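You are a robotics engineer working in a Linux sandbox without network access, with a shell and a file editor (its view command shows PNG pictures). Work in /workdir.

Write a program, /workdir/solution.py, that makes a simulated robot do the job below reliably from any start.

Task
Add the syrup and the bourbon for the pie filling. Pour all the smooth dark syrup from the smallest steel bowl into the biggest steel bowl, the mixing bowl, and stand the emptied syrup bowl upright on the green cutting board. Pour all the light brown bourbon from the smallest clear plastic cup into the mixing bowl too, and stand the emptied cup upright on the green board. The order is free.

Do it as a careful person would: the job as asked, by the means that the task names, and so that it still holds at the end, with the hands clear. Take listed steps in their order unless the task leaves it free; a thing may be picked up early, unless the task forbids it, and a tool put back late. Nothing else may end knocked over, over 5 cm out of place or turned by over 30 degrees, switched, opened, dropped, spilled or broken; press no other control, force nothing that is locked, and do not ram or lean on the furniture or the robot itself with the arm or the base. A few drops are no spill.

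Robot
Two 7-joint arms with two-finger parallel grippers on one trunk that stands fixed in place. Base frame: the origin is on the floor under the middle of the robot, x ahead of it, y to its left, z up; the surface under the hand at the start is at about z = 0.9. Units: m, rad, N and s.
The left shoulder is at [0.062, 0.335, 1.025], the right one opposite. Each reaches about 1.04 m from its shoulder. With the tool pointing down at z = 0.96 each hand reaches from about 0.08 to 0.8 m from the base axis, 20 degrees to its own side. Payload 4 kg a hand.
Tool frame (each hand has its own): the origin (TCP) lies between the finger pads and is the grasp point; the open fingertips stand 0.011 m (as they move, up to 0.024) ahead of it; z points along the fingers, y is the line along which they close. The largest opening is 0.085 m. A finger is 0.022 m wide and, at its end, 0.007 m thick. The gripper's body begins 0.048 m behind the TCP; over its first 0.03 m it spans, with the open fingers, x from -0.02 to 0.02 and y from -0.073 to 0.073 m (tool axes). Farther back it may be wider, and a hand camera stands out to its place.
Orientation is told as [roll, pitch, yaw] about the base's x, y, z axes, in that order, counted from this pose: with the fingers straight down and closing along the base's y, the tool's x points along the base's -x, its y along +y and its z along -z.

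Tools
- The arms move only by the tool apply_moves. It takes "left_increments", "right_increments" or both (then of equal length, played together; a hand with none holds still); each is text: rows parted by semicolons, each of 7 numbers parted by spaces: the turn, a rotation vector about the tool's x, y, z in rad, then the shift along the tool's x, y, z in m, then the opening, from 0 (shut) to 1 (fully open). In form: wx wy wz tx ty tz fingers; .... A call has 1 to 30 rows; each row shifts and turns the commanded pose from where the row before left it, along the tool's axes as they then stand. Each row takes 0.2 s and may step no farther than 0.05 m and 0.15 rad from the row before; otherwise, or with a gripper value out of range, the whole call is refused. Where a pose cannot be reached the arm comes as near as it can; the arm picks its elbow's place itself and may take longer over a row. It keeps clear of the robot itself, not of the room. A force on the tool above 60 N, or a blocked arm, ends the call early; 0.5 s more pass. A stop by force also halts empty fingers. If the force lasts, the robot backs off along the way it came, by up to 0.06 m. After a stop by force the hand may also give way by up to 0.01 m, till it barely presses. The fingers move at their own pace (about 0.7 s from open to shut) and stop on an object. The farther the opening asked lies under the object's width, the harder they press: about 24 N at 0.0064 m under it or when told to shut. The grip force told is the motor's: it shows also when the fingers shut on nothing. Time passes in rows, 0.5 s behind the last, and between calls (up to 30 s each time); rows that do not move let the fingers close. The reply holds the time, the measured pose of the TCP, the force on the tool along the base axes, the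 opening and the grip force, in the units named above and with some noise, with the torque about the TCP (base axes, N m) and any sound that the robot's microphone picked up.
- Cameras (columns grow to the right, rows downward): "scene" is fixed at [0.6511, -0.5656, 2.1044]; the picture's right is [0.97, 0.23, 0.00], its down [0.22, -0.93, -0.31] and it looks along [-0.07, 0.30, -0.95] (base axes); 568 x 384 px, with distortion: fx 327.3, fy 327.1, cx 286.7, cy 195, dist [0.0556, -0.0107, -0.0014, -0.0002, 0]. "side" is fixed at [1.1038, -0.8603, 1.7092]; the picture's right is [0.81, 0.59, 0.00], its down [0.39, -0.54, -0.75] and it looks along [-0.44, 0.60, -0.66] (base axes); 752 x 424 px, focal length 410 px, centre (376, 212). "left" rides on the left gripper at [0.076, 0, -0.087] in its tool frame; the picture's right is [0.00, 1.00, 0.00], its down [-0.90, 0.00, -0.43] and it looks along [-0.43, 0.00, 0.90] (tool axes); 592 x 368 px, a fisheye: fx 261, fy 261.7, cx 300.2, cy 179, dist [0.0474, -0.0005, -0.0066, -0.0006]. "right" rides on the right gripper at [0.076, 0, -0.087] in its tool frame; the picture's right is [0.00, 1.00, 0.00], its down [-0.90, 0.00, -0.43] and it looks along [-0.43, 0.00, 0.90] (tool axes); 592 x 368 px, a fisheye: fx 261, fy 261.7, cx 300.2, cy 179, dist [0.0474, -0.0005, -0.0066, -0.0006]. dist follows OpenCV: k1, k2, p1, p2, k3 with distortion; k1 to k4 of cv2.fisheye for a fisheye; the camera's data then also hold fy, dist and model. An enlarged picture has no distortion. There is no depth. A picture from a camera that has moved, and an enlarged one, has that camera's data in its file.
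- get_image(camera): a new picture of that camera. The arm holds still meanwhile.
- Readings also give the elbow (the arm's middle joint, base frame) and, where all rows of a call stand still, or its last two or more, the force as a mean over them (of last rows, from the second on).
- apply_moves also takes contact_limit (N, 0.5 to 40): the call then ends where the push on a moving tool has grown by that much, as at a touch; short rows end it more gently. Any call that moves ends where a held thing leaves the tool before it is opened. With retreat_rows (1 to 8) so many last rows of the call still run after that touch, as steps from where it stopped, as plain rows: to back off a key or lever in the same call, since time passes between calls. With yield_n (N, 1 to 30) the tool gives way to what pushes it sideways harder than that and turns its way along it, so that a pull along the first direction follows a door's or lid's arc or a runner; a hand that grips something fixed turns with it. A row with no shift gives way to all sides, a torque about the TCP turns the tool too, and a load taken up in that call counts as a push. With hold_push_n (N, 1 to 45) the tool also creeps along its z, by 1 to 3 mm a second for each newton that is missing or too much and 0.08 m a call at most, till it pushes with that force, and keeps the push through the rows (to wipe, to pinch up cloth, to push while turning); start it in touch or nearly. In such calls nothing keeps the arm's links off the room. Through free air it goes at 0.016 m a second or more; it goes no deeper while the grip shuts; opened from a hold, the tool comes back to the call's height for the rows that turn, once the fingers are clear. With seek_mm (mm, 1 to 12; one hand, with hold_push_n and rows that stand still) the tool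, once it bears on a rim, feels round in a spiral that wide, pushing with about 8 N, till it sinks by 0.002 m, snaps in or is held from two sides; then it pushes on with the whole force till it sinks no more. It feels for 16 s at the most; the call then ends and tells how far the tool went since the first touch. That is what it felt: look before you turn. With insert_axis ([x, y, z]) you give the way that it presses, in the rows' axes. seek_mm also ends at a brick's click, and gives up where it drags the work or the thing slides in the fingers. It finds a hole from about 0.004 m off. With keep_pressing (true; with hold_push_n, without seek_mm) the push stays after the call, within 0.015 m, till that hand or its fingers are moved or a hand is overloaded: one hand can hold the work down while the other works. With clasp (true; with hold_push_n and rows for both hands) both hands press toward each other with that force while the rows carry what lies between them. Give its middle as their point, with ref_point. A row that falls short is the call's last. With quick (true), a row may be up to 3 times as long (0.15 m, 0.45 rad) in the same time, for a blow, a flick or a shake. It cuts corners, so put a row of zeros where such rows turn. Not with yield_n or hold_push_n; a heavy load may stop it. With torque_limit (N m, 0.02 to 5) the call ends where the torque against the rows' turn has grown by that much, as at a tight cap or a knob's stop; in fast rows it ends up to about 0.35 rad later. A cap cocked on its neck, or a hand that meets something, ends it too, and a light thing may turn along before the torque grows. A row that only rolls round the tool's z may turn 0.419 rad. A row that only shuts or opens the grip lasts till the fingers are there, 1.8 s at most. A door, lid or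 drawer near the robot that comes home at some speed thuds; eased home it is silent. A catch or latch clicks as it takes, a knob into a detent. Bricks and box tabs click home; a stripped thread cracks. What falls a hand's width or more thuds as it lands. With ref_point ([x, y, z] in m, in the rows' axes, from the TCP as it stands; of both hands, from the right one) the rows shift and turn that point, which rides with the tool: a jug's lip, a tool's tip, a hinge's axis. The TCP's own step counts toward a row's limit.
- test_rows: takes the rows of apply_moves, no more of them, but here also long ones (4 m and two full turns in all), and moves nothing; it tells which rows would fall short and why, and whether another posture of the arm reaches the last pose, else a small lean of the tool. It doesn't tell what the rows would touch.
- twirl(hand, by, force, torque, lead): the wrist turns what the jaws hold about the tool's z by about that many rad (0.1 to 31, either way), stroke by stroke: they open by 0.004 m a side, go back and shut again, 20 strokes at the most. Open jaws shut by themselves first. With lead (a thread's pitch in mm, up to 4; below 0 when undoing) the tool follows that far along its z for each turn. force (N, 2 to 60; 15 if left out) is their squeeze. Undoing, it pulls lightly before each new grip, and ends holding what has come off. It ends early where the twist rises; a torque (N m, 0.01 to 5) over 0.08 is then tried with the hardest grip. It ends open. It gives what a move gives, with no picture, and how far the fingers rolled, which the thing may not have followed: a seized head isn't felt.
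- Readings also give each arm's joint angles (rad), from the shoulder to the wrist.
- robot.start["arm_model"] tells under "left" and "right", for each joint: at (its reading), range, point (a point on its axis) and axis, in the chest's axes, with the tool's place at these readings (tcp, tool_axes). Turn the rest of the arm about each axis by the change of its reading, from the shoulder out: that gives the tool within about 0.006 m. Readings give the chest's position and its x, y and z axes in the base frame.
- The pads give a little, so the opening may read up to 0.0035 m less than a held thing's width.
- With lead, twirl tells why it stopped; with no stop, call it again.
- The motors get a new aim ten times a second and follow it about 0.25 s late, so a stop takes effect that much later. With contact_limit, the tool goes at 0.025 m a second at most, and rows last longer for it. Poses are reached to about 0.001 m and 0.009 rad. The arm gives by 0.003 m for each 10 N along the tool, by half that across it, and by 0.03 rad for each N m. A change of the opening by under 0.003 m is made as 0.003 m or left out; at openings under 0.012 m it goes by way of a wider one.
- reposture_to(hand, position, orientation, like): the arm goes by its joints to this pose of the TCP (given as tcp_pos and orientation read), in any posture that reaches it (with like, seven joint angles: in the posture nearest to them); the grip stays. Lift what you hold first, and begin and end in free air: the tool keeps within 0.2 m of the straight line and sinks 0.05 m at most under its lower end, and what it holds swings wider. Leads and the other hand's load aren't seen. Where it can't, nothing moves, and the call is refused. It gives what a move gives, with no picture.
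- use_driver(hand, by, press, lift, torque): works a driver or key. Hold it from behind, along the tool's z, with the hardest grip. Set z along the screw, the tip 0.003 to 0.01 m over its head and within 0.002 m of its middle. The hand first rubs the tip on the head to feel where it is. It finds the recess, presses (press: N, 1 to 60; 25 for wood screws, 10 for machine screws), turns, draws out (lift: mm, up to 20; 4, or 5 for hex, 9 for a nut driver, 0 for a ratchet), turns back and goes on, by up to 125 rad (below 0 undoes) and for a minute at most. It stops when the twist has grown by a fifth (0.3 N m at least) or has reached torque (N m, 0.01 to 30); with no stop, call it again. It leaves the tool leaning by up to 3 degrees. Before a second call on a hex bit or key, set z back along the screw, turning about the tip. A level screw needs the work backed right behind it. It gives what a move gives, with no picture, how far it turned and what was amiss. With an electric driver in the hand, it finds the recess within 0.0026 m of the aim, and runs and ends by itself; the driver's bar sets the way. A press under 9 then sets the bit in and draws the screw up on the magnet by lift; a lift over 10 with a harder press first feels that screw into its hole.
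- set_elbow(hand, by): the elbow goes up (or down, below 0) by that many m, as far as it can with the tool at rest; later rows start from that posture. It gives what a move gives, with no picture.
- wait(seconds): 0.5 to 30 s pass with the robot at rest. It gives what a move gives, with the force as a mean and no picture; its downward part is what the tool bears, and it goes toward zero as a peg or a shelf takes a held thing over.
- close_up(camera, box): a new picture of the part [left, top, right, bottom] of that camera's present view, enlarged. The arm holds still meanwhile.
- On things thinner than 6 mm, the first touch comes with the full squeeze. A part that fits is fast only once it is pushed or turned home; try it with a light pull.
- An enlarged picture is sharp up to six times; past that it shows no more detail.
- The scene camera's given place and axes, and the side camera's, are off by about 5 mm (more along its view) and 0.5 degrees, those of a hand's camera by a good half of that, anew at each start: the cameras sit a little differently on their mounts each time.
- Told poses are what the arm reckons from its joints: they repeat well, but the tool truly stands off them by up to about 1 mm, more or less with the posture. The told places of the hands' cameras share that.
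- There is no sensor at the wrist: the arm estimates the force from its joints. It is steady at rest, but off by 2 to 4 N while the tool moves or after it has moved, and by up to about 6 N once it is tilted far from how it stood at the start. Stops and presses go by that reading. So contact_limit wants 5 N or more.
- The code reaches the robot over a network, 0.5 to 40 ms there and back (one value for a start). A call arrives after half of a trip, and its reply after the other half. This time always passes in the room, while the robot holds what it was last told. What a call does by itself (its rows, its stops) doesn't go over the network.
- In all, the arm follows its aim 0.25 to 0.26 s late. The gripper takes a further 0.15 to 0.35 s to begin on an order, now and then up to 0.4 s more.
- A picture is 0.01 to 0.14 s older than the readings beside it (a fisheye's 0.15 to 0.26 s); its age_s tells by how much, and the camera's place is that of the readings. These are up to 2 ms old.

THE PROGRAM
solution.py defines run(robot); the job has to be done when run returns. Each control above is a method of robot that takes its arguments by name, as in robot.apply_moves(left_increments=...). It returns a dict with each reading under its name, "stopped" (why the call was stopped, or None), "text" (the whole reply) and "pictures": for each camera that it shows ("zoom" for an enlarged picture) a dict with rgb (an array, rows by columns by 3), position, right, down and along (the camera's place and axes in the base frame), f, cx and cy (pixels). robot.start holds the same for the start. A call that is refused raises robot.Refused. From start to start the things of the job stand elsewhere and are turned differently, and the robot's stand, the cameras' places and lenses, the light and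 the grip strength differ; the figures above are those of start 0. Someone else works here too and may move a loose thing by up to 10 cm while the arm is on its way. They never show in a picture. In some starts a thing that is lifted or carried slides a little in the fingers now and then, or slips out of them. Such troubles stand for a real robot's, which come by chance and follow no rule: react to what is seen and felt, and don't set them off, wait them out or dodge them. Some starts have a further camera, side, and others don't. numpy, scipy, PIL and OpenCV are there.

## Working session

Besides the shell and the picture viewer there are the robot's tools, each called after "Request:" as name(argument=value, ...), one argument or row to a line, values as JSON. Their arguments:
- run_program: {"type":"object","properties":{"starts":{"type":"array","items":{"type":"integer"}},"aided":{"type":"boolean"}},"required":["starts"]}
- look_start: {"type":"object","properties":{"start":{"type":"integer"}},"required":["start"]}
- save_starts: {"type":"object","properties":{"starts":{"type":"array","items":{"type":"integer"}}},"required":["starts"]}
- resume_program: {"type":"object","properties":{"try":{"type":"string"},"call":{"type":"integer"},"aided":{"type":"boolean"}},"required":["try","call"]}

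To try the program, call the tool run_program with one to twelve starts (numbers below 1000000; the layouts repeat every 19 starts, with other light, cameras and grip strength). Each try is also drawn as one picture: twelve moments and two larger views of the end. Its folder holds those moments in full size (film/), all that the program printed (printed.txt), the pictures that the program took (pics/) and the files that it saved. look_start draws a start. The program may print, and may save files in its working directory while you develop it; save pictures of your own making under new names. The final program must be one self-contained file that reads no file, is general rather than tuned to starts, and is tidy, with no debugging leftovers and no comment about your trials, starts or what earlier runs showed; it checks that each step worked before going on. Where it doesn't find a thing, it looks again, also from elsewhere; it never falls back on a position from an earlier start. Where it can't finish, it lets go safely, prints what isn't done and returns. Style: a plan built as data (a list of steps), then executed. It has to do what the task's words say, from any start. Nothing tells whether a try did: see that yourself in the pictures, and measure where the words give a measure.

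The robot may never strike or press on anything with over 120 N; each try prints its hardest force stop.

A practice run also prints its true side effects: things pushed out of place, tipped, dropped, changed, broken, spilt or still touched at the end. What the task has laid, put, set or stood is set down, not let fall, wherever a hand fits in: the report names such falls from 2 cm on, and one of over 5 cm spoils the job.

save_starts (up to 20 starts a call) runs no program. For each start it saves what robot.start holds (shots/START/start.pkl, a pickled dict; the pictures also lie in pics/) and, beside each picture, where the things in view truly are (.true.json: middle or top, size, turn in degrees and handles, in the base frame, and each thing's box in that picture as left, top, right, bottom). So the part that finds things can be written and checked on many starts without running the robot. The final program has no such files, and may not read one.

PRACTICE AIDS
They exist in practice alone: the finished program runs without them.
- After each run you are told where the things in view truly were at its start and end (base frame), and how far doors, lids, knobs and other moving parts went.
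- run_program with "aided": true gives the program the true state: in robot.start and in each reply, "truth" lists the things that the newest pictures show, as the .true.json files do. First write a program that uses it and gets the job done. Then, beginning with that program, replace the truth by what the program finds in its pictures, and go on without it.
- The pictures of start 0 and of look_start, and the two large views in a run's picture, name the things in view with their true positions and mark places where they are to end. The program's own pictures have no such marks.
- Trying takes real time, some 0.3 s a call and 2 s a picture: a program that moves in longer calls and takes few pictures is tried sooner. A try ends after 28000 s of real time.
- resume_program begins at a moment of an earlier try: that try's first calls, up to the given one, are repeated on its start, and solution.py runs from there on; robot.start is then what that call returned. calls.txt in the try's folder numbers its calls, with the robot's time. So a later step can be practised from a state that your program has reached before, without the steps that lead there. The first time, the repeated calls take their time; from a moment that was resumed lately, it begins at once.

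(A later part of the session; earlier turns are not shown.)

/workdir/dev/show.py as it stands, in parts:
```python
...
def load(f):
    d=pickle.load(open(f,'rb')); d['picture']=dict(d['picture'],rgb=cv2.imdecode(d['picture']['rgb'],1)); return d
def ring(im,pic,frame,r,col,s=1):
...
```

```bash
cd /workdir/dev && sed -i "s/d\['picture'\]=dict(d\['picture'\],rgb=cv2.imdecode(d\['picture'\]\['rgb'\],1)); return d/p=d['picture']; d['picture']=dict(p,rgb=cv2.imdecode(p['rgb'],1)); d['picture']['open']=cv2.imdecode(p['open'],0) if 'open' in p else np.ones(d['picture']['rgb'].shape[:2],np.uint8); return d/" show.py && sed -n 4,5p show.py
```

```text
def load(f):
    d=pickle.load(open(f,'rb')); p=d['picture']; d['picture']=dict(p,rgb=cv2.imdecode(p['rgb'],1)); d['picture']['open']=cv2.imdecode(p['open'],0) if 'open' in p else np.ones(d['picture']['rgb'].shape[:2],np.uint8); return d
```

Request:
run_program(
  starts=[3,7,13,14,15,16],
  aided=true,
)

```text
start 3: the program ran to its end; ended at 207 s after 110 calls; force stops 0; side effects: none; picture: runs/018_start3/film.png
truly, at the start (base frame, m): syrup bowl middle [0.738, 0.374, 0.924], turned -17.0 degrees; mixing bowl middle [0.525, -0.248, 0.969], turned 90.0 degrees; green cutting board top [0.467, -0.414, 0.914], turned 90.0 degrees; portion cup middle [0.796, 0.032, 0.923], turned 29.0 degrees; egg bowl middle [0.408, -0.03, 0.929], turned 90.0 degrees; egg yolk middle [0.396, -0.05, 0.909]; egg yolk middle [0.397, -0.009, 0.909]; pecan bowl middle [0.52, 0.195, 0.926], turned 90.0 degrees; side towel middle [0.275, 0.301, 0.919], its own corners [[0.189, 0.183, 0.932], [0.227, 0.198, 0.925], [0.308, 0.196, 0.932], [0.302, 0.192, 0.927]], 15% lying open; egg yolk middle [0.432, -0.03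, 0.909]; chocolate chip bowl middle [0.438, 0.354, 0.929], turned 90.0 degrees; sugar cup middle [0.56, 0.002, 0.938], turned 90.0 degrees
truly, at the end (base frame, m): syrup bowl middle [0.322, -0.415, 0.939], turned -118.0 degrees; mixing bowl middle [0.525, -0.248, 0.969], turned 90.0 degrees; green cutting board top [0.467, -0.414, 0.914], turned 90.0 degrees; portion cup middle [0.288, -0.194, 0.938], turned -52.0 degrees; balloon whisk middle [0.479, -0.533, 0.942], turned -2.0 degrees; rubber spatula middle [0.472, -0.649, 0.92], turned 2.0 degrees; pastry shell middle [0.517, -0.937, 0.927], turned 90.0 degrees; tart dish middle [0.517, -0.937, 0.922], turned 90.0 degrees
The job is done.

start 7: the program ran to its end; ended at 208 s after 118 calls; force stops 0; side effects: none; picture: runs/018_start7/film.png
truly, at the start (base frame, m): syrup bowl middle [0.935, 0.241, 0.924], turned 119.0 degrees; mixing bowl middle [0.525, -0.248, 0.969], turned 90.0 degrees; green cutting board top [0.467, -0.414, 0.914], turned 90.0 degrees; portion cup middle [0.783, -0.246, 0.923], turned -20.0 degrees; chocolate chip bowl middle [0.438, 0.354, 0.929], turned 90.0 degrees; side towel middle [0.275, 0.301, 0.919], its own corners [[0.189, 0.183, 0.932], [0.227, 0.198, 0.925], [0.308, 0.196, 0.932], [0.302, 0.192, 0.927]], 15% lying open; pecan bowl middle [0.52, 0.195, 0.926], turned 90.0 degrees; egg bowl middle [0.408, -0.03, 0.929], turned 90.0 degrees; egg yolk middle [0.396, -0.05, 0.909]; egg yolk middle [0.397, -0.009, 0.909]; egg yolk middle [0.432, -0.03, 0.909]; sugar cup middle [0.56, 0.002, 0.938], turned 90.0 degrees; butter cup middle [0.663, 0.063, 0.938], turned 90.0 degrees; cutting board middle [0.467, -0.414, 0.908], turned 92.0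 degrees
truly, at the end (base frame, m): syrup bowl middle [0.334, -0.411, 0.939], turned 28.0 degrees; mixing bowl middle [0.525, -0.248, 0.969], turned 90.0 degrees; green cutting board top [0.467, -0.414, 0.914], turned 90.0 degrees; portion cup middle [0.315, -0.195, 0.938], turned -102.0 degrees; balloon whisk middle [0.479, -0.533, 0.942], turned -2.0 degrees; rubber spatula middle [0.472, -0.649, 0.92], turned 2.0 degrees; pastry shell middle [0.517, -0.937, 0.927], turned 90.0 degrees; tart dish middle [0.517, -0.937, 0.922], turned 90.0 degrees
The job is done.

start 13: the program ran to its end; ended at 245 s after 138 calls; force stops 0; side effects: spilled 21 ml or g; something was spilt; picture: runs/018_start13/film.png
truly, at the start (base frame, m): syrup bowl middle [0.874, 0.175, 0.924], turned 141.0 degrees; mixing bowl middle [0.525, -0.298, 0.969], turned 90.0 degrees; green cutting board top [0.467, -0.464, 0.914], turned 90.0 degrees; portion cup middle [0.855, -0.253, 0.923], turned 20.0 degrees; chocolate chip bowl middle [0.438, 0.304, 0.929], turned 90.0 degrees; side towel middle [0.275, 0.251, 0.919], its own corners [[0.189, 0.133, 0.932], [0.227, 0.148, 0.925], [0.308, 0.146, 0.932], [0.302, 0.142, 0.927]], 15% lying open; pecan bowl middle [0.52, 0.145, 0.926], turned 90.0 degrees; egg bowl middle [0.408, -0.08, 0.929], turned 90.0 degrees; egg yolk middle [0.396, -0.1, 0.909]; egg yolk middle [0.397, -0.059, 0.909]; egg yolk middle [0.432, -0.08, 0.909]
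truly, at the end (base frame, m): syrup bowl middle [0.367, -0.474, 0.939], turned 52.0 degrees; mixing bowl middle [0.525, -0.298, 0.969], turned 90.0 degrees; green cutting board top [0.467, -0.464, 0.914], turned 90.0 degrees; portion cup middle [0.314, -0.237, 0.938], turned -37.0 degrees; balloon whisk middle [0.479, -0.583, 0.942], turned -2.0 degrees; rubber spatula middle [0.472, -0.699, 0.92], turned 2.0 degrees
Trouble in the step 'pick up the syrup bowl': the left hand didn't get there: stopped in row 21 (left hand): the held thing left the tool; the commanded pose is now the measured one.
The syrup bowl fell from the fingers; some of its liquid may be spilt.
The job is done.

start 14: the program ran to its end; ended at 211 s after 115 calls; force stops 0; side effects: none; picture: runs/018_start14/film.png
truly, at the start (base frame, m): syrup bowl middle [0.881, 0.215, 0.924], turned 115.0 degrees; mixing bowl middle [0.475, -0.248, 0.969], turned 90.0 degrees; green cutting board top [0.417, -0.414, 0.914], turned 90.0 degrees; portion cup middle [0.853, 0.047, 0.923], turned 22.0 degrees; chocolate chip bowl middle [0.388, 0.354, 0.929], turned 90.0 degrees; side towel middle [0.225, 0.301, 0.919], its own corners [[0.139, 0.183, 0.932], [0.177, 0.198, 0.925], [0.258, 0.196, 0.932], [0.252, 0.191, 0.927]], 15% lying open; pecan bowl middle [0.47, 0.195, 0.926], turned 90.0 degrees; egg bowl middle [0.358, -0.03, 0.929], turned 90.0 degrees; egg yolk middle [0.346, -0.05, 0.909]; egg yolk middle [0.382, -0.03, 0.909]; egg yolk middle [0.347, -0.009, 0.909]; sugar cup middle [0.51, 0.002, 0.938], turned 90.0 degrees; butter cup middle [0.613, 0.063, 0.938], turned 90.0 degrees
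truly, at the end (base frame, m): syrup bowl middle [0.232, -0.186, 0.939], turned -11.0 degrees; mixing bowl middle [0.475, -0.248, 0.969], turned 90.0 degrees; green cutting board top [0.417, -0.414, 0.914], turned 90.0 degrees; portion cup middle [0.239, -0.441, 0.938], turned -45.0 degrees; rubber spatula middle [0.422, -0.649, 0.92], turned 2.0 degrees; balloon whisk middle [0.429, -0.533, 0.942], turned -2.0 degrees; pastry shell middle [0.467, -0.937, 0.927], turned 90.0 degrees; tart dish middle [0.467, -0.937, 0.922], turned 90.0 degrees; sheet pan middle [0.467, -0.955, 0.913], turned 87.0 degrees
The job is done.

start 15: the program ran to its end; ended at 202 s after 110 calls; force stops 0; side effects: none; picture: runs/018_start15/film.png
truly, at the start (base frame, m): syrup bowl middle [0.834, 0.293, 0.924], turned 102.0 degrees; mixing bowl middle [0.475, -0.298, 0.969], turned 90.0 degrees; green cutting board top [0.417, -0.464, 0.914], turned 90.0 degrees; portion cup middle [0.899, -0.206, 0.923], turned 147.0 degrees; chocolate chip bowl middle [0.388, 0.304, 0.929], turned 90.0 degrees; side towel middle [0.225, 0.251, 0.919], its own corners [[0.139, 0.133, 0.932], [0.177, 0.148, 0.925], [0.258, 0.146, 0.932], [0.252, 0.141, 0.927]], 15% lying open; pecan bowl middle [0.47, 0.145, 0.926], turned 90.0 degrees; egg bowl middle [0.358, -0.08, 0.929], turned 90.0 degrees; egg yolk middle [0.346, -0.1, 0.909]; egg yolk middle [0.382, -0.08, 0.909]; egg yolk middle [0.347, -0.059, 0.909]; sugar cup middle [0.51, -0.048, 0.938], turned 90.0 degrees; butter cup middle [0.613, 0.013, 0.938], turned 90.0 degrees
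truly, at the end (base frame, m): syrup bowl middle [0.251, -0.245, 0.939], turned -30.0 degrees; mixing bowl middle [0.475, -0.298, 0.969], turned 90.0 degrees; green cutting board top [0.417, -0.464, 0.914], turned 90.0 degrees; portion cup middle [0.319, -0.441, 0.938], turned -174.0 degrees; balloon whisk middle [0.429, -0.583, 0.942], turned -2.0 degrees; rubber spatula middle [0.422, -0.699, 0.92], turned 2.0 degrees; pastry shell middle [0.467, -0.987, 0.927], turned 90.0 degrees; tart dish middle [0.467, -0.987, 0.922], turned 90.0 degrees
The job is done.

start 16: the program ran to its end; ended at 202 s after 109 calls; force stops 0; side effects: none; picture: runs/018_start16/film.png
truly, at the start (base frame, m): syrup bowl middle [0.801, 0.197, 0.924], turned 47.0 degrees; mixing bowl middle [0.575, -0.298, 0.969], turned 90.0 degrees; green cutting board top [0.517, -0.464, 0.914], turned 90.0 degrees; portion cup middle [0.98, -0.231, 0.923], turned -37.0 degrees; side towel middle [0.325, 0.251, 0.919], its own corners [[0.239, 0.133, 0.932], [0.277, 0.148, 0.925], [0.358, 0.146, 0.932], [0.352, 0.141, 0.927]], 15% lying open; chocolate chip bowl middle [0.488, 0.304, 0.929], turned 90.0 degrees; pecan bowl middle [0.57, 0.145, 0.926], turned 90.0 degrees; egg bowl middle [0.458, -0.08, 0.929], turned 90.0 degrees; egg yolk middle [0.446, -0.1, 0.909]; egg yolk middle [0.447, -0.059, 0.909]; egg yolk middle [0.482, -0.08, 0.909]
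truly, at the end (base frame, m): syrup bowl middle [0.355, -0.444, 0.939], turned 8.0 degrees; mixing bowl middle [0.575, -0.298, 0.969], turned 90.0 degrees; green cutting board top [0.517, -0.464, 0.914], turned 90.0 degrees; portion cup middle [0.352, -0.254, 0.938], turned -93.0 degrees; balloon whisk middle [0.529, -0.583, 0.942], turned -2.0 degrees; rubber spatula middle [0.522, -0.699, 0.92], turned 2.0 degrees
The job is done.
```

```bash
cd /workdir/runs && ls 018_start13 | head -20; f=$(find 018_start13 -name log.txt); cut -c1-260 $f
```

```text
calls.txt
d_002_measure.pkl
d_003_measure.pkl
d_004_measure.pkl
d_005_measure.pkl
d_010_board.pkl
d_010_boardpic.pkl
d_012_measure.pkl
d_014_measure.pkl
d_016_measure.pkl
d_017_board.pkl
d_017_boardpic.pkl
d_023_measure.pkl
d_025_measure.pkl
d_028_measure.pkl
d_039_measure.pkl
d_041_measure.pkl
d_043_measure.pkl
d_044_board.pkl
d_044_boardpic.pkl
   0.0 measure 2 scene mixing bowl span 25 score 0.78 err [8.5, -4.9] brown 0.00
   0.0 measure 3 right mixing bowl span 35 score 0.68 err [3.1, 0.4] brown 0.00
   0.0 measure 4 scene mixing bowl span 40 score 0.77 err [8.6, -5.1] brown 0.00
   0.0 measure 5 side mixing bowl span 40 score 0.77 err [12.2, 5.3] brown 0.00
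  21.3 board 10 slim 17927 bulky 8356 corners [[0.221, -0.168], [0.244, -0.782], [0.719, -0.764], [0.696, -0.15]]
  21.3 measure 12 scene mixing bowl span 25 score 0.77 err [3.2, 0.3] brown 0.00
  21.3 measure 14 scene syrup bowl span 25 score 0.84 err [4.2, -1.7] brown 0.80
  21.3 measure 16 scene bourbon cup span 25 score 0.76 err [4.3, -4.9] brown 0.73
  21.3 board 17 slim 17922 bulky 8332 corners [[0.221, -0.168], [0.244, -0.782], [0.719, -0.764], [0.696, -0.15]]
  21.3 others [([0.524, 0.146], 0.08), ([0.412, -0.082], 0.084), ([0.444, 0.302], 0.084), ([0.666, 0.014], 0.058), ([0.564, -0.048], 0.058)]
  21.3 grip syrup bowl left 0 cost 0.1 [ 0.68 -0.13 -0.72] [0.26, 0.48, -0.08, 1.11, 0.17, 0.79, 0.32]
  35.5 fingers 21 left 0.35 w 0.0299 force 0.0 tcp [0.7558, 0.1381, 1.1697] []
  35.5 others [([0.524, 0.146], 0.08), ([0.412, -0.082], 0.084), ([0.444, 0.302], 0.084), ([0.666, 0.014], 0.058), ([0.564, -0.048], 0.058)]
  35.5 measure 23 left syrup bowl span 35 score 0.78 err [-0.5, -5.3] brown 0.60
  39.2 measure 25 left syrup bowl span 20 score 0.77 err [-2.8, -4.3] brown 0.58
  44.2 measure 28 left syrup bowl span 20 score 0.72 err [-1.5, -2.1] brown 0.30
  45.6   TRUTH moved syrup bowl [0.874, 0.175, 0.924] -> [0.871, 0.167, 0.925] 1
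  46.6 fingers 30 left 0.0 w 0.0052 force 37.6 tcp [0.8337, 0.1195, 0.9528] [('syrup bowl', [0.871, 0.167, 0.925], 1)]
  53.4   call 32 apply_moves stopped in row 21 (left hand): the held thing left the tool; the commanded pose is now the measured one [('heard', 'thud')]
  53.4 PRINT Trouble in the step 'pick up the syrup bowl': the left hand didn't get there: stopped in row 21 (left hand): the held thing left the tool; the commanded pose is now the measured one.
  54.9 PRINT The syrup bowl fell from the fingers; some of its liquid may be spilt.
  57.2 fingers 35 left 0.35 w 0.0299 force 0.0 tcp [0.8336, 0.1196, 1.0987] []
  63.0 measure 39 scene mixing bowl span 25 score 0.77 err [3.2, 0.3] brown 0.00
  63.0 measure 41 scene syrup bowl span 25 score 0.85 err [5.1, -1.6] brown 0.82
  63.0 measure 43 scene bourbon cup span 25 score 0.76 err [4.3, -4.9] brown 0.73
  63.0 board 44 slim 17912 bulky 8363 corners [[0.221, -0.168], [0.244, -0.782], [0.719, -0.764], [0.696, -0.15]]
  63.0 others [([0.524, 0.146], 0.08), ([0.412, -0.08], 0.084), ([0.444, 0.302], 0.084), ([0.666, 0.014], 0.058), ([0.564, -0.048], 0.058)]
  63.0 grip syrup bowl left 2 cost 2.3 [ 0.56 -0.59 -0.58] [-0.46, 0.6, -0.79, 1.23, -0.28, 0.72, 1.32]
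  78.7 fingers 48 left 0.35 w 0.0299 force 0.1 tcp [0.7382, 0.1639, 1.17] []
  78.7 others [([0.524, 0.146], 0.08), ([0.412, -0.08], 0.084), ([0.444, 0.302], 0.084), ([0.666, 0.014], 0.058), ([0.564, -0.048], 0.058)]
  78.7 measure 50 left syrup bowl span 35 score 0.72 err [-2.0, -2.9] brown 0.64
  82.7 measure 52 left syrup bowl span 20 score 0.67 err [-3.1, -4.1] brown 0.52
  87.7 measure 55 left syrup bowl span 20 score 0.61 err [-0.9, -1.9] brown 0.26
  89.0   TRUTH moved syrup bowl [0.859, 0.118, 0.924] -> [0.856, 0.112, 0.927] 6
  90.1 fingers 57 left 0.0 w 0.0061 force 38.9 tcp [0.7992, 0.0867, 0.9505] [('syrup bowl', [0.856, 0.112, 0.927], 6)]
  97.9 held 60 syrup bowl score 0.73 w 0.0049 lean exp 0 est 2 true 2 exp-true [-1.1, 5.2, 6.9] est-true [5.0, -3.4, -2.8] brown 0.34 gap 13 mm 2 deg
  97.9 measure 61 scene mixing bowl span 110 score 0.75 err [3.4, 0.2] brown 0.00
  97.9 way pour cost 3.2 q [1.04, 0.47, -0.08, 1.41, -0.0, 0.34, 0.49] 15.0 24.0
 107.3 held 64 syrup bowl score 0.64 w 0.0032 lean exp 0 est 1 true 1 exp-true [1.2, -3.2, -0.4] est-true [1.6, -4.5, -1.0] brown 0.29 gap 1 mm 1 deg
 107.3 measure 65 scene mixing bowl span 110 score 0.80 err [2.1, -0.0] brown 0.00
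 123.3 held 69 syrup bowl score 0.68 w 0.0032 lean exp 112 est 112 true 111 exp-true [-1.4, -3.7, 2.5] est-true [0.6, -4.3, 2.4] brown 0.01 gap 3 mm 1 deg
 129.5 held 71 syrup bowl score 0.64 w 0.0032 lean exp 0 est 1 true 1 exp-true [0.9, -2.9, -0.3] est-true [1.5, -4.5, -1.1] brown 0.07 gap 2 mm 0 deg
 129.5 measure 72 scene mixing bowl span 110 score 0.80 err [2.2, -0.1] brown 0.19
 129.5 board 73 slim 17422 bulky 8096 corners [[0.221, -0.168], [0.244, -0.782], [0.719, -0.764], [0.696, -0.15]]
 129.5 way stand cost 0.3 q [0.52, 0.61, -0.83, 1.2, -0.15, 0.73, 1.2] [ 0.288 -0.425  0.975] [-0.15 -0.78 -0.6 ]
 134.0 measure 75 scene mixing bowl span 110 score 0.77 err [3.6, 1.0] brown 0.23
 134.0 board 76 slim 17806 bulky 8518 corners [[0.221, -0.168], [0.244, -0.782], [0.719, -0.764], [0.696, -0.15]]
 137.2 held 78 syrup bowl score 0.45 w 0.0032 lean exp 0 est 7 true 9 exp-true [1.6, -1.7, 19.2] est-true [1.3, -1.8, 16.7] brown 0.02 gap 7 mm 7 deg
 141.9   call 80 apply_moves stopped in row 15 (left hand): the held thing left the tool; the commanded pose is now the measured one []
 144.2 fingers 82 left 0.35 w 0.0299 force 0.1 tcp [0.2886, -0.4244, 0.9655] [('syrup bowl', [0.367, -0.474, 0.939], 0)]
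 146.8 measure 84 left syrup bowl span 25 score 0.71 err [-8.0, -3.4] brown 0.04
 156.8 measure 88 scene mixing bowl span 25 score 0.78 err [2.4, -0.3] brown 0.23
 156.8 measure 90 scene syrup bowl span 25 score 0.79 err [1.4, -4.4] brown 0.00
 156.8 measure 92 scene bourbon cup span 25 score 0.76 err [4.4, -4.9] brown 0.73
 156.8 board 93 slim 18739 bulky 8938 corners [[0.221, -0.168], [0.244, -0.782], [0.719, -0.764], [0.696, -0.15]]
 156.8 others [([0.524, 0.146], 0.08), ([0.412, -0.08], 0.084), ([0.444, 0.302], 0.084), ([0.666, 0.014], 0.058), ([0.564, -0.048], 0.058)]
 156.8 grip bourbon cup right 2 cost 0.4 [ 0.57  0.05 -0.82] [0.06, 0.62, -0.07, 0.77, 0.05, 1.14, -0.02]
 168.5 fingers 97 right 1.0 w 0.0853 force 0.1 tcp [0.7884, -0.2645, 1.1698] []
 168.5 others [([0.524, 0.146], 0.08), ([0.412, -0.08], 0.084), ([0.444, 0.302], 0.084), ([0.666, 0.014], 0.058), ([0.564, -0.048], 0.058)]
 168.5 measure 99 right bourbon cup span 35 score 0.76 err [1.7, 2.4] brown 0.64
 172.2 measure 101 right bourbon cup span 20 score 0.75 err [3.0, 1.1] brown 0.56
 177.1 measure 104 right bourbon cup span 20 score 0.77 err [-3.0, 0.4] brown 0.47
 180.0 fingers 106 right 0.74 w 0.0667 force 11.5 tcp [0.8579, -0.2518, 0.9363] [('portion cup', [0.855, -0.252, 0.923], 0)]
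 187.9 held 109 bourbon cup score 0.68 w 0.0667 lean exp 0 est 3 true 0 exp-true [1.9, 0.2, -0.6] est-true [-0.3, 0.3, 7.3] brown 0.40 gap 8 mm 4 deg
 187.9 measure 110 scene mixing bowl span 110 score 0.42 err [8.8, -2.7] brown 0.00
 187.9 measure 111 side mixing bowl span 110 score 0.77 err [2.5, 0.9] brown 0.23
 187.9 way pour cost 3.4 q [0.8, 0.56, 0.53, 1.18, 0.33, 1.59, -1.78] -25.0 252.0
 196.8 held 114 bourbon cup score 0.63 w 0.0667 lean exp 0 est 7 true 0 exp-true [-0.1, -2.5, 0.0] est-true [-0.6, 0.8, 7.4] brown 0.39 gap 8 mm 7 deg
 196.8 measure 115 scene mixing bowl span 110 score 0.76 err [2.7, 0.8] brown 0.06
 212.6 held 119 bourbon cup score 0.47 w 0.0664 lean exp 112 est 112 true 110 exp-true [2.1, 0.6, -2.3] est-true [-2.2, -6.1, -2.7] brown 0.00 gap 8 mm 1 deg
 218.9 held 121 bourbon cup score 0.53 w 0.0664 lean exp 0 est 1 true 2 exp-true [0.9, -3.0, 0.3] est-true [0.5, -0.3, 7.2] brown 0.00 gap 8 mm 1 deg
 218.9 measure 122 scene mixing bowl span 110 score 0.76 err [2.8, 0.7] brown 0.06
 218.9 board 123 slim 17999 bulky 8279 corners [[0.221, -0.168], [0.244, -0.782], [0.719, -0.764], [0.696, -0.15]]
 218.9 way stand cost 1.7 q [1.45, 0.0, 0.25, 1.64, 0.52, 1.84, -2.13] [ 0.316 -0.24   0.95 ] [ 0.33 -0.48 -0.82]
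 223.3 measure 125 scene mixing bowl span 110 score 0.76 err [3.0, -0.6] brown 0.23
 223.3 board 126 slim 17906 bulky 8263 corners [[0.221, -0.168], [0.244, -0.782], [0.719, -0.764], [0.696, -0.15]]
 226.6 held 128 bourbon cup score 0.62 w 0.0664 lean exp 0 est 3 true 2 exp-true [2.2, -2.2, 0.8] est-true [0.4, -0.2, 8.0] brown 0.00 gap 8 mm 3 deg
 230.8   call 130 apply_moves stopped in row 11 (right hand): touch []
 233.0 fingers 132 right 1.0 w 0.0853 force 0.0 tcp [0.3163, -0.2393, 0.9521] [('portion cup', [0.314, -0.237, 0.938], 0)]
 235.5 measure 134 right bourbon cup span 25 score 0.76 err [1.4, -1.1] brown 0.00
 244.9 measure 137 scene syrup bowl span 25 score 0.79 err [1.4, -4.2] brown 0.00
 244.9 measure 138 scene bourbon cup span 25 score 0.75 err [3.4, -1.0] brown 0.00
 244.9 PRINT The job is done.
 244.9 end; real 834 s, cpu 30 s {'get_image': [17, 27.7], 'close_up': [53, 115.6], 'apply_moves': [48, 481.7], 'reposture_to': [8, 118.1], 'wait': [12, 61.4]}
```

View /workdir/runs/018_start13/film.png

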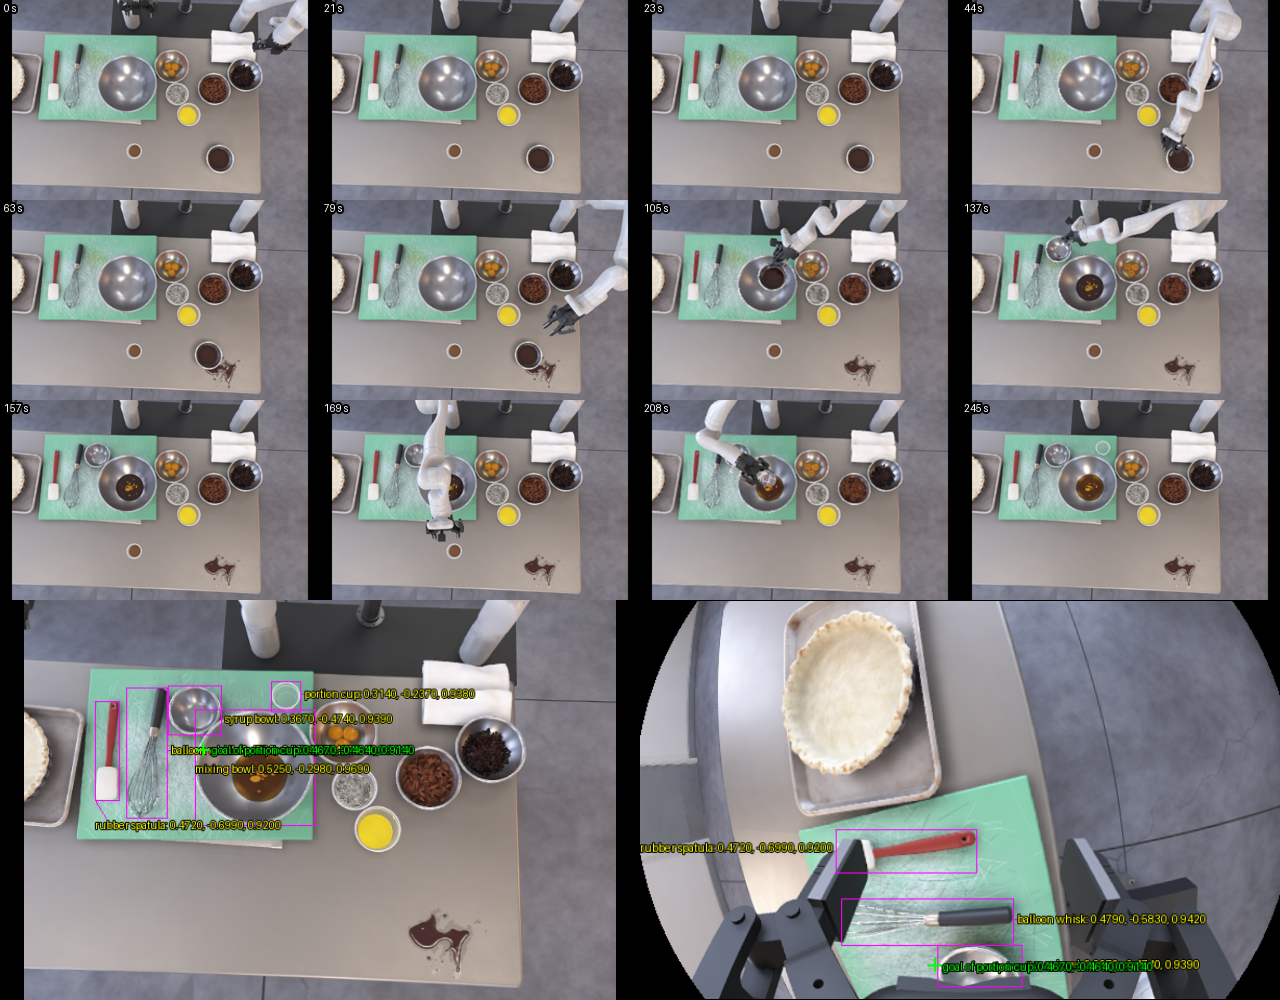

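```bash
cd /workdir/runs && for r in 010_start13 010_start15; do echo == $r; grep -n "fingers\|left the tool" $r/log.txt | head -4 | cut -c1-220; cat $r/printed.txt | head -3 | cut -c1-200; done; for r in 011_start15 013_start15 014_start15 015_start15; do echo == $r; ls $r | tr '\n' ' '; echo; cut -c1-170 $r/printed.txt | head -40; done
```

```text
== 010_start13
8:  35.5 fingers 17 left 0.35 w 0.0299 force 0.0 tcp [0.7517, 0.1401, 1.1702] []
13:  45.0 fingers 25 left 0.0 w 0.0049 force 37.2 tcp [0.8296, 0.1203, 0.9544] [('syrup bowl', [0.871, 0.17, 0.927], 6)]
16:  50.0   call 29 apply_moves stopped in row 9 (left hand): the held thing left the tool; the commanded pose is now the measured one []
Not done: the left hand didn't get there: stopped in row 9 (left hand): the held thing left the tool; the commanded pose is now the measured one
== 010_start15
8:  34.7 fingers 17 left 0.35 w 0.0295 force 0.1 tcp [0.7195, 0.2457, 1.1697] []
13:  45.0 fingers 25 left 0.0 w 0.0053 force 38.9 tcp [0.7944, 0.2389, 0.9542] [('syrup bowl', [0.83, 0.293, 0.927], 4)]
16:  49.8   call 29 apply_moves stopped in row 7 (left hand): the held thing left the tool; the commanded pose is now the measured one []
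Not done: the left hand didn't get there: stopped in row 7 (left hand): the held thing left the tool; the commanded pose is now the measured one
== 011_start15
calls.txt film film.png printed.txt solution.py 
start 47.4 [0.7941, 0.2377, 0.9793] 0.0053 38.7 [-0.9, -0.2, -5.7] [([0.831, 0.292, 0.953], 4)] None None
0 48.1 [0.7941, 0.2374, 0.9853] 0.0053 38.6 [-0.4, -0.6, -6.2] [([0.831, 0.291, 0.959], 4)] None None
1 48.8 [0.7939, 0.2379, 0.9914] 0.0053 39.1 [-1.2, -0.2, -5.3] [([0.831, 0.292, 0.965], 4)] None None
2 49.5 [0.7943, 0.2374, 0.9979] 0.0112 3.5 [-2.6, -0.8, -3.8] [([0.829, 0.274, 0.936], 30)] None None
3 50.4 [0.7946, 0.2376, 1.004] 0.0 32.6 [-1.7, -0.8, -1.2] [([0.831, 0.28, 0.924], 0)] stopped in row 1 (left hand): the held thing left the tool; the commanded pose is n
== 013_start15
calls.txt film film.png pics printed.txt solution.py 
at 40.3 0.941 0.0295 0.0 -4.1 [([0.834, 0.293, 0.924], 0)]  
shut 43.6 0.9414 0.0065 41.1 -4.3 [([0.843, 0.288, 0.93], 6)]  
up 45.8 0.9612 0.0065 40.8 -6.2 [([0.843, 0.288, 0.95], 6)]  
0 46.5 0.9687 0.0065 40.8 -6.6 [([0.843, 0.288, 0.957], 6)]  
1 47.2 0.9748 0.0065 40.7 -4.7 [([0.843, 0.288, 0.964], 6)]  
2 48.0 0.9817 0.0065 40.8 -4.9 [([0.843, 0.288, 0.971], 6)]  
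3 48.6 0.9882 0.0115 8.9 -4.8 [([0.841, 0.285, 0.956], 15)]  
4 49.4 0.9962 0.006 39.6 -5.6 [([0.85, 0.286, 0.983], 9)]  
5 50.0 1.0029 0.0056 40.1 -4.4 [([0.85, 0.286, 0.989], 9)]  
6 50.8 1.0106 0.0056 39.8 -5.2 [([0.85, 0.286, 0.997], 9)]  
7 51.5 1.0168 0.0056 39.9 -5.0 [([0.85, 0.286, 1.003], 9)]  
8 52.1 1.0238 0.0056 40.3 -4.5 [([0.85, 0.286, 1.01], 9)]  
9 52.9 1.0311 0.0056 39.8 -4.6 [([0.849, 0.285, 1.018], 9)]  
10 53.6 1.0386 0.0056 40.2 -6.2 [([0.85, 0.285, 1.025], 9)]  
11 54.3 1.045 0.0056 40.0 -7.0 [([0.85, 0.286, 1.032], 9)]  
== 014_start15
calls.txt film film.png pics printed.txt solution.py 
at 40.3 0.9512 0.0295 0.0 -3.5 [([0.834, 0.293, 0.924], 0)]  
shut 43.6 0.9513 0.0048 38.4 -3.5 [([0.839, 0.291, 0.927], 3)]  
up 45.2 0.972 0.0048 38.9 -5.5 [([0.838, 0.292, 0.949], 4)]  
0 46.6 0.9784 0.0048 38.7 -5.2 [([0.839, 0.291, 0.955], 4)]  
1 47.3 0.9848 0.0048 38.4 -5.1 [([0.838, 0.291, 0.961], 4)]  
2 48.0 0.9919 0.0048 38.3 -4.5 [([0.838, 0.291, 0.968], 4)]  
3 48.7 0.999 0.0048 37.9 -4.1 [([0.839, 0.291, 0.975], 3)]  
4 49.6 1.0057 0.0048 38.7 -5.1 [([0.838, 0.291, 0.982], 3)]  
5 50.3 1.013 0.0048 38.2 -4.9 [([0.838, 0.291, 0.989], 4)]  
6 51.0 1.02 0.0048 38.0 -4.5 [([0.838, 0.291, 0.996], 3)]  
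== 015_start15
calls.txt film film.png pics printed.txt solution.py 
at 40.3 0.9468 0.0295 0.0 -3.2 [([0.834, 0.293, 0.924], 0)]  
shut 43.6 0.9471 0.0056 39.3 -3.3 [([0.84, 0.289, 0.927], 3)]  
up 45.3 0.9678 0.0056 39.7 -6.1 [([0.84, 0.289, 0.948], 3)]  
0 46.7 0.974 0.0056 39.7 -5.0 [([0.839, 0.289, 0.954], 3)]  
1 47.5 0.981 0.0056 39.6 -5.7 [([0.839, 0.289, 0.962], 3)]  
2 48.1 0.9881 0.0056 39.5 -4.5 [([0.839, 0.29, 0.969], 3)]  
3 48.9 0.9943 0.0056 39.5 -4.5 [([0.839, 0.29, 0.975], 3)]  
4 49.5 1.0014 0.0056 40.2 -5.3 [([0.839, 0.29, 0.982], 3)]  
5 50.2 1.0093 0.0056 39.7 -4.7 [([0.84, 0.29, 0.99], 3)]  
6 51.0 1.0154 0.0056 39.2 -4.8 [([0.839, 0.29, 0.996], 3)]  
```

```bash
cd /workdir/runs && for s in 3 7 14 15 16; do echo == $s; grep "held\|grip \|NOT\|call \|TRUTH\|REFUSED" 018_start$s/log.txt | cut -c1-170; done; echo; cat 018_start*/log.txt | grep measure | awk '{k=$4" "$5" span"$8; s=$10; n[k]++; if(!(k in lo)||s<lo[k])lo[k]=s; if(s>hi[k])hi[k]=s} END{for(k in n)print k,n[k],lo[k],hi[k]}' | sort
```

```text
== 3
  20.9 grip syrup bowl left 0 cost 0.1 [ 0.69 -0.05 -0.72] [-0.34, 0.09, -0.31, 1.65, -0.08, 0.64, 0.67]
  53.5 held 32 syrup bowl score 0.80 w 0.0057 lean exp 0 est 0 true 1 exp-true [-2.0, 4.4, -0.7] est-true [-2.5, 1.9, 5.3] brown 0.35 gap 7 mm 0 deg
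  64.3 held 36 syrup bowl score 0.67 w 0.0057 lean exp 0 est 4 true 1 exp-true [2.3, 3.9, -0.3] est-true [1.5, 1.7, 5.9] brown 0.36 gap 6 mm 4 deg
  81.6 held 41 syrup bowl score 0.71 w 0.0057 lean exp 112 est 113 true 110 exp-true [-3.7, 1.6, -2.5] est-true [7.0, 6.8, -4.9] brown 0.02 gap 12 mm 2 deg
  87.9 held 43 syrup bowl score 0.69 w 0.0048 lean exp 2 est 5 true 4 exp-true [-1.6, 7.0, 11.8] est-true [1.4, 2.0, 4.6] brown 0.00 gap 9 mm 3 deg
  96.0 held 50 syrup bowl score 0.72 w 0.0048 lean exp 0 est 4 true 2 exp-true [4.0, 6.2, 12.6] est-true [1.7, 1.2, 6.8] brown 0.00 gap 7 mm 4 deg
  99.9   call 52 apply_moves stopped in row 9 (left hand): touch []
 101.6   call 53 apply_moves stopped in row 6 (left hand): touch []
 114.9 grip bourbon cup right 2 cost 8.2 [ 0.54  0.19 -0.82] [0.53, 0.61, 0.03, 0.79, 0.1, 1.14, -0.2]
 147.8 held 82 bourbon cup score 0.65 w 0.0663 lean exp 0 est 4 true 0 exp-true [5.5, 1.5, -0.8] est-true [7.4, 2.5, 3.9] brown 0.41 gap 5 mm 4 deg
 157.6 held 86 bourbon cup score 0.61 w 0.0663 lean exp 0 est 5 true 0 exp-true [0.9, -6.0, 0.6] est-true [1.9, -8.7, 6.0] brown 0.39 gap 6 mm 5 deg
 173.5 held 91 bourbon cup score 0.44 w 0.0663 lean exp 112 est 113 true 111 exp-true [2.3, 1.0, -5.8] est-true [1.7, -3.1, -8.2] brown 0.00 gap 5 mm 2 deg
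 179.8 held 93 bourbon cup score 0.55 w 0.0663 lean exp 0 est 17 true 1 exp-true [0.3, -6.1, 0.2] est-true [0.5, -10.9, 10.3] brown 0.01 gap 10 mm 17 deg
 187.8 held 100 bourbon cup score 0.58 w 0.0663 lean exp 0 est 3 true 1 exp-true [3.0, -5.2, 0.2] est-true [4.2, -6.6, 4.3] brown 0.00 gap 4 mm 3 deg
 192.2   call 102 apply_moves stopped in row 11 (right hand): touch []
== 7
  23.5 grip syrup bowl left 0 cost 0.1 [ 0.69 -0.07 -0.72] [0.18, 0.61, -0.06, 0.89, 0.15, 0.88, 0.35]
  43.7   TRUTH moved syrup bowl [0.935, 0.241, 0.924] -> [0.93, 0.239, 0.925] 2
  52.7 held 38 syrup bowl score 0.81 w 0.0053 lean exp 0 est 0 true 1 exp-true [-0.1, 2.1, 0.3] est-true [-0.0, 4.4, -5.4] brown 0.28 gap 6 mm 0 deg
  63.0 held 42 syrup bowl score 0.73 w 0.0053 lean exp 0 est 0 true 1 exp-true [1.7, 1.6, -0.0] est-true [3.7, 2.2, -7.7] brown 0.30 gap 8 mm 0 deg
  78.9 held 47 syrup bowl score 0.75 w 0.0053 lean exp 112 est 113 true 110 exp-true [-2.4, 0.6, -1.1] est-true [-4.2, 0.4, -1.9] brown 0.00 gap 3 mm 2 deg
  85.1 held 49 syrup bowl score 0.69 w 0.0053 lean exp 0 est 0 true 2 exp-true [0.9, 2.0, -0.8] est-true [2.0, 2.2, -5.9] brown 0.00 gap 5 mm 0 deg
  93.1 held 56 syrup bowl score 0.72 w 0.0053 lean exp 0 est 1 true 1 exp-true [1.5, 0.4, -0.7] est-true [1.6, -1.6, -7.0] brown 0.00 gap 7 mm 1 deg
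  97.5   call 58 apply_moves stopped in row 12 (left hand): touch []
 117.6 grip bourbon cup right 4 cost 1.8 [ 0.33  0.27 -0.91] [-0.21, 0.6, -0.41, 0.77, -0.01, 1.45, 0.59]
 146.9 held 89 bourbon cup score 0.63 w 0.0668 lean exp 0 est 4 true 0 exp-true [-3.5, -1.8, -0.2] est-true [-0.2, 0.5, 3.4] brown 0.31 gap 5 mm 4 deg
 153.6 held 92 bourbon cup score 0.65 w 0.0668 lean exp 0 est 3 true 0 exp-true [1.7, -3.9, -0.1] est-true [1.5, 0.4, 2.4] brown 0.43 gap 5 mm 3 deg
 169.3 held 97 bourbon cup score 0.39 w 0.0668 lean exp 112 est 110 true 112 exp-true [-1.6, 0.2, 2.8] est-true [-1.2, 3.1, -1.4] brown 0.00 gap 5 mm 2 deg
 175.6 held 99 bourbon cup score 0.56 w 0.0668 lean exp 0 est 0 true 0 exp-true [1.3, -2.9, 0.3] est-true [0.9, 0.5, 2.3] brown 0.00 gap 4 mm 0 deg
 193.4 held 108 bourbon cup score 0.63 w 0.0668 lean exp 0 est 2 true 0 exp-true [-2.9, 2.9, 0.1] est-true [-1.0, 0.1, 3.1] brown 0.00 gap 4 mm 1 deg
 197.7   call 110 apply_moves stopped in row 12 (right hand): touch []
== 14
  18.2 grip syrup bowl left 0 cost 0.1 [ 0.69 -0.1  -0.72] [0.21, 0.46, -0.08, 1.14, 0.18, 0.79, 0.31]
  41.5   TRUTH moved syrup bowl [0.881, 0.215, 0.924] -> [0.883, 0.209, 0.926] 2
  50.4 held 33 syrup bowl score 0.77 w 0.0052 lean exp 0 est 1 true 2 exp-true [-3.1, 2.9, -0.6] est-true [0.4, 1.2, -3.1] brown 0.34 gap 4 mm 1 deg
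  60.8 held 37 syrup bowl score 0.66 w 0.0048 lean exp 0 est 2 true 2 exp-true [0.3, 7.1, 5.5] est-true [3.2, -0.7, -8.0] brown 0.36 gap 15 mm 2 deg
  63.0 held 40 syrup bowl score 0.71 w 0.0048 lean exp 0 est 2 true 2 exp-true [3.6, -0.5, -9.0] est-true [4.3, -0.9, -9.6] brown 0.41 gap 1 mm 1 deg
  78.9 held 45 syrup bowl score 0.69 w 0.0048 lean exp 112 est 112 true 109 exp-true [-10.6, -5.2, 2.5] est-true [-0.3, 1.1, 0.3] brown 0.00 gap 12 mm 1 deg
  85.1 held 47 syrup bowl score 0.64 w 0.0048 lean exp 1 est 1 true 3 exp-true [-0.8, 0.5, -0.3] est-true [-0.1, -0.1, -3.8] brown 0.00 gap 4 mm 1 deg
  96.4 held 55 syrup bowl score 0.73 w 0.003 lean exp 0 est 3 true 4 exp-true [3.0, 1.6, 6.5] est-true [-2.3, -3.3, -3.7] brown 0.00 gap 12 mm 4 deg
 100.3   call 57 apply_moves stopped in row 10 (left hand): touch []
 101.8   call 58 apply_moves stopped in row 5 (left hand): touch []
 117.0 grip bourbon cup left 0 cost 0.1 [ 0.67 -0.23 -0.71] [0.32, 0.55, -0.04, 1.01, 0.04, 0.8, -0.03]
 150.7 held 87 bourbon cup score 0.72 w 0.067 lean exp 0 est 1 true 0 exp-true [-1.4, 0.6, -0.0] est-true [2.2, -0.3, -2.4] brown 0.41 gap 4 mm 1 deg
 159.4 held 91 bourbon cup score 0.67 w 0.067 lean exp 0 est 6 true 2 exp-true [-1.5, 0.4, -0.1] est-true [-0.2, -0.1, -2.2] brown 0.40 gap 3 mm 6 deg
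 175.3 held 96 bourbon cup score 0.42 w 0.0659 lean exp 112 est 111 true 113 exp-true [-0.3, 2.3, 0.7] est-true [-0.3, -0.4, -2.5] brown 0.00 gap 4 mm 1 deg
 181.5 held 98 bourbon cup score 0.62 w 0.0659 lean exp 0 est 5 true 2 exp-true [-2.0, 0.9, -1.6] est-true [1.9, -0.6, -4.6] brown 0.02 gap 4 mm 5 deg
 192.1 held 105 bourbon cup score 0.55 w 0.0651 lean exp 0 est 1 true 8 exp-true [3.3, 0.4, -6.8] est-true [0.2, -2.6, -4.0] brown 0.00 gap 5 mm 1 deg
 196.9   call 107 apply_moves stopped in row 14 (left hand): touch []
== 15
  21.5 grip syrup bowl left 0 cost 0.1 [ 0.69 -0.03 -0.72] [0.11, 0.35, -0.08, 1.31, 0.19, 0.73, 0.29]
  43.8   TRUTH moved syrup bowl [0.834, 0.293, 0.924] -> [0.832, 0.291, 0.926] 3
  52.6 held 33 syrup bowl score 0.79 w 0.0048 lean exp 0 est 0 true 1 exp-true [-2.7, 1.0, 0.2] est-true [-2.3, 0.5, 0.1] brown 0.32 gap 1 mm 0 deg
  63.7 held 37 syrup bowl score 0.72 w 0.0032 lean exp 0 est 2 true 2 exp-true [-3.2, 5.0, 6.0] est-true [-0.8, 2.4, -1.6] brown 0.39 gap 9 mm 2 deg
  79.4 held 42 syrup bowl score 0.78 w 0.0032 lean exp 112 est 113 true 111 exp-true [1.6, 6.8, -1.5] est-true [2.4, 4.3, -1.2] brown 0.00 gap 1 mm 2 deg
  85.6 held 44 syrup bowl score 0.66 w 0.0032 lean exp 0 est 2 true 2 exp-true [-2.9, 5.5, 5.0] est-true [-0.6, 2.3, -2.1] brown 0.01 gap 9 mm 2 deg
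  96.6 held 52 syrup bowl score 0.66 w 0.0029 lean exp 0 est 2 true 1 exp-true [2.8, 5.3, 12.5] est-true [-2.3, 0.0, 0.6] brown 0.00 gap 13 mm 2 deg
 100.9   call 54 apply_moves stopped in row 12 (left hand): touch []
 115.6 grip bourbon cup right 0 cost 0.1 [ 0.7   0.11 -0.71] [0.12, 0.6, -0.05, 0.91, 0.04, 0.84, -0.01]
 146.2 held 83 bourbon cup score 0.72 w 0.066 lean exp 0 est 2 true 0 exp-true [-3.5, -0.6, -0.1] est-true [-3.3, -0.9, 3.9] brown 0.39 gap 4 mm 2 deg
 152.9 held 86 bourbon cup score 0.72 w 0.0655 lean exp 0 est 7 true 1 exp-true [-2.8, -4.2, -2.2] est-true [-1.6, -2.1, 1.8] brown 0.40 gap 4 mm 7 deg
 169.1 held 91 bourbon cup score 0.42 w 0.0655 lean exp 112 est 112 true 111 exp-true [-2.6, -0.9, 4.1] est-true [-3.1, 3.7, 0.7] brown 0.00 gap 6 mm 0 deg
 175.3 held 93 bourbon cup score 0.57 w 0.0653 lean exp 0 est 1 true 3 exp-true [-2.6, -5.7, -2.8] est-true [-2.1, -3.3, 2.6] brown 0.07 gap 6 mm 1 deg
 182.7 held 100 bourbon cup score 0.50 w 0.0653 lean exp 0 est 3 true 5 exp-true [-3.5, -7.8, -4.3] est-true [-2.0, -3.9, 2.5] brown 0.00 gap 8 mm 3 deg
 187.0   call 102 apply_moves stopped in row 12 (right hand): touch []
== 16
  22.6 grip syrup bowl left 3 cost 0.1 [ 0.68 -0.13 -0.72] [-0.07, 0.29, -0.16, 1.4, -0.05, 0.69, -0.37]
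  45.9   TRUTH moved syrup bowl [0.801, 0.197, 0.924] -> [0.804, 0.203, 0.927] 6
  54.8 held 33 syrup bowl score 0.72 w 0.0053 lean exp 0 est 1 true 2 exp-true [-5.2, -1.3, 0.7] est-true [-1.8, -3.1, -7.9] brown 0.27 gap 9 mm 0 deg
  62.9 held 37 syrup bowl score 0.73 w 0.0053 lean exp 0 est 1 true 2 exp-true [-3.9, 2.3, 1.2] est-true [-1.8, -2.3, -8.0] brown 0.34 gap 10 mm 0 deg
  78.9 held 42 syrup bowl score 0.67 w 0.0053 lean exp 112 est 112 true 108 exp-true [-1.6, 4.4, 2.8] est-true [0.7, 2.4, 3.5] brown 0.00 gap 2 mm 2 deg
  85.2 held 44 syrup bowl score 0.68 w 0.0053 lean exp 1 est 1 true 3 exp-true [-4.2, 3.2, -1.0] est-true [-1.5, 0.5, -5.2] brown 0.00 gap 5 mm 0 deg
  94.6 held 51 syrup bowl score 0.76 w 0.0053 lean exp 0 est 0 true 3 exp-true [-3.9, 3.2, -0.4] est-true [-1.0, 0.7, -4.9] brown 0.00 gap 6 mm 0 deg
  99.3   call 53 apply_moves stopped in row 14 (left hand): touch []
 113.2 grip bourbon cup right 1 cost 1.4 [ 0.82 -0.02 -0.57] [0.22, 0.68, 0.09, 0.9, 0.21, 0.62, -0.32]
 144.0 held 82 bourbon cup score 0.67 w 0.0671 lean exp 0 est 3 true 0 exp-true [-1.7, 0.5, -0.1] est-true [-2.9, 1.5, 4.0] brown 0.39 gap 5 mm 3 deg
 150.8 held 85 bourbon cup score 0.60 w 0.0671 lean exp 0 est 7 true 1 exp-true [-0.8, 1.1, 0.1] est-true [-0.0, 2.1, 3.7] brown 0.39 gap 4 mm 7 deg
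 166.8 held 90 bourbon cup score 0.40 w 0.0671 lean exp 112 est 109 true 112 exp-true [-0.8, 0.0, 0.4] est-true [-2.4, -9.7, 0.5] brown 0.00 gap 10 mm 3 deg
 173.1 held 92 bourbon cup score 0.62 w 0.0671 lean exp 0 est 3 true 0 exp-true [-0.8, 2.1, 0.0] est-true [-0.1, 3.5, 3.9] brown 0.00 gap 4 mm 3 deg
 181.0 held 99 bourbon cup score 0.63 w 0.0671 lean exp 0 est 3 true 0 exp-true [-0.9, 0.8, 0.3] est-true [-1.2, 2.7, 4.3] brown 0.00 gap 5 mm 3 deg
 185.4   call 101 apply_moves stopped in row 11 (right hand): touch []

apply_moves stopped span15 1 hand): hand):
apply_moves stopped span21 1 hand): hand):
in the spanup 1 syrup syrup
left bourbon span20 2 0.73 0.78
left bourbon span25 1 0.70 0.70
left bourbon span35 1 0.74 0.74
left syrup span20 14 0.56 0.79
left syrup span25 6 0.67 0.79
left syrup span35 7 0.66 0.78
right bourbon span20 10 0.70 0.79
right bourbon span25 5 0.64 0.78
right bourbon span35 5 0.73 0.76
right mixing span35 6 0.60 0.69
scene bourbon span25 19 0.67 0.77
scene mixing span110 49 0.42 0.82
scene mixing span25 19 0.72 0.81
scene mixing span40 6 0.73 0.79
scene syrup span25 22 0.37 0.85
side mixing span110 1 0.77 0.77
side mixing span40 6 0.73 0.78
```

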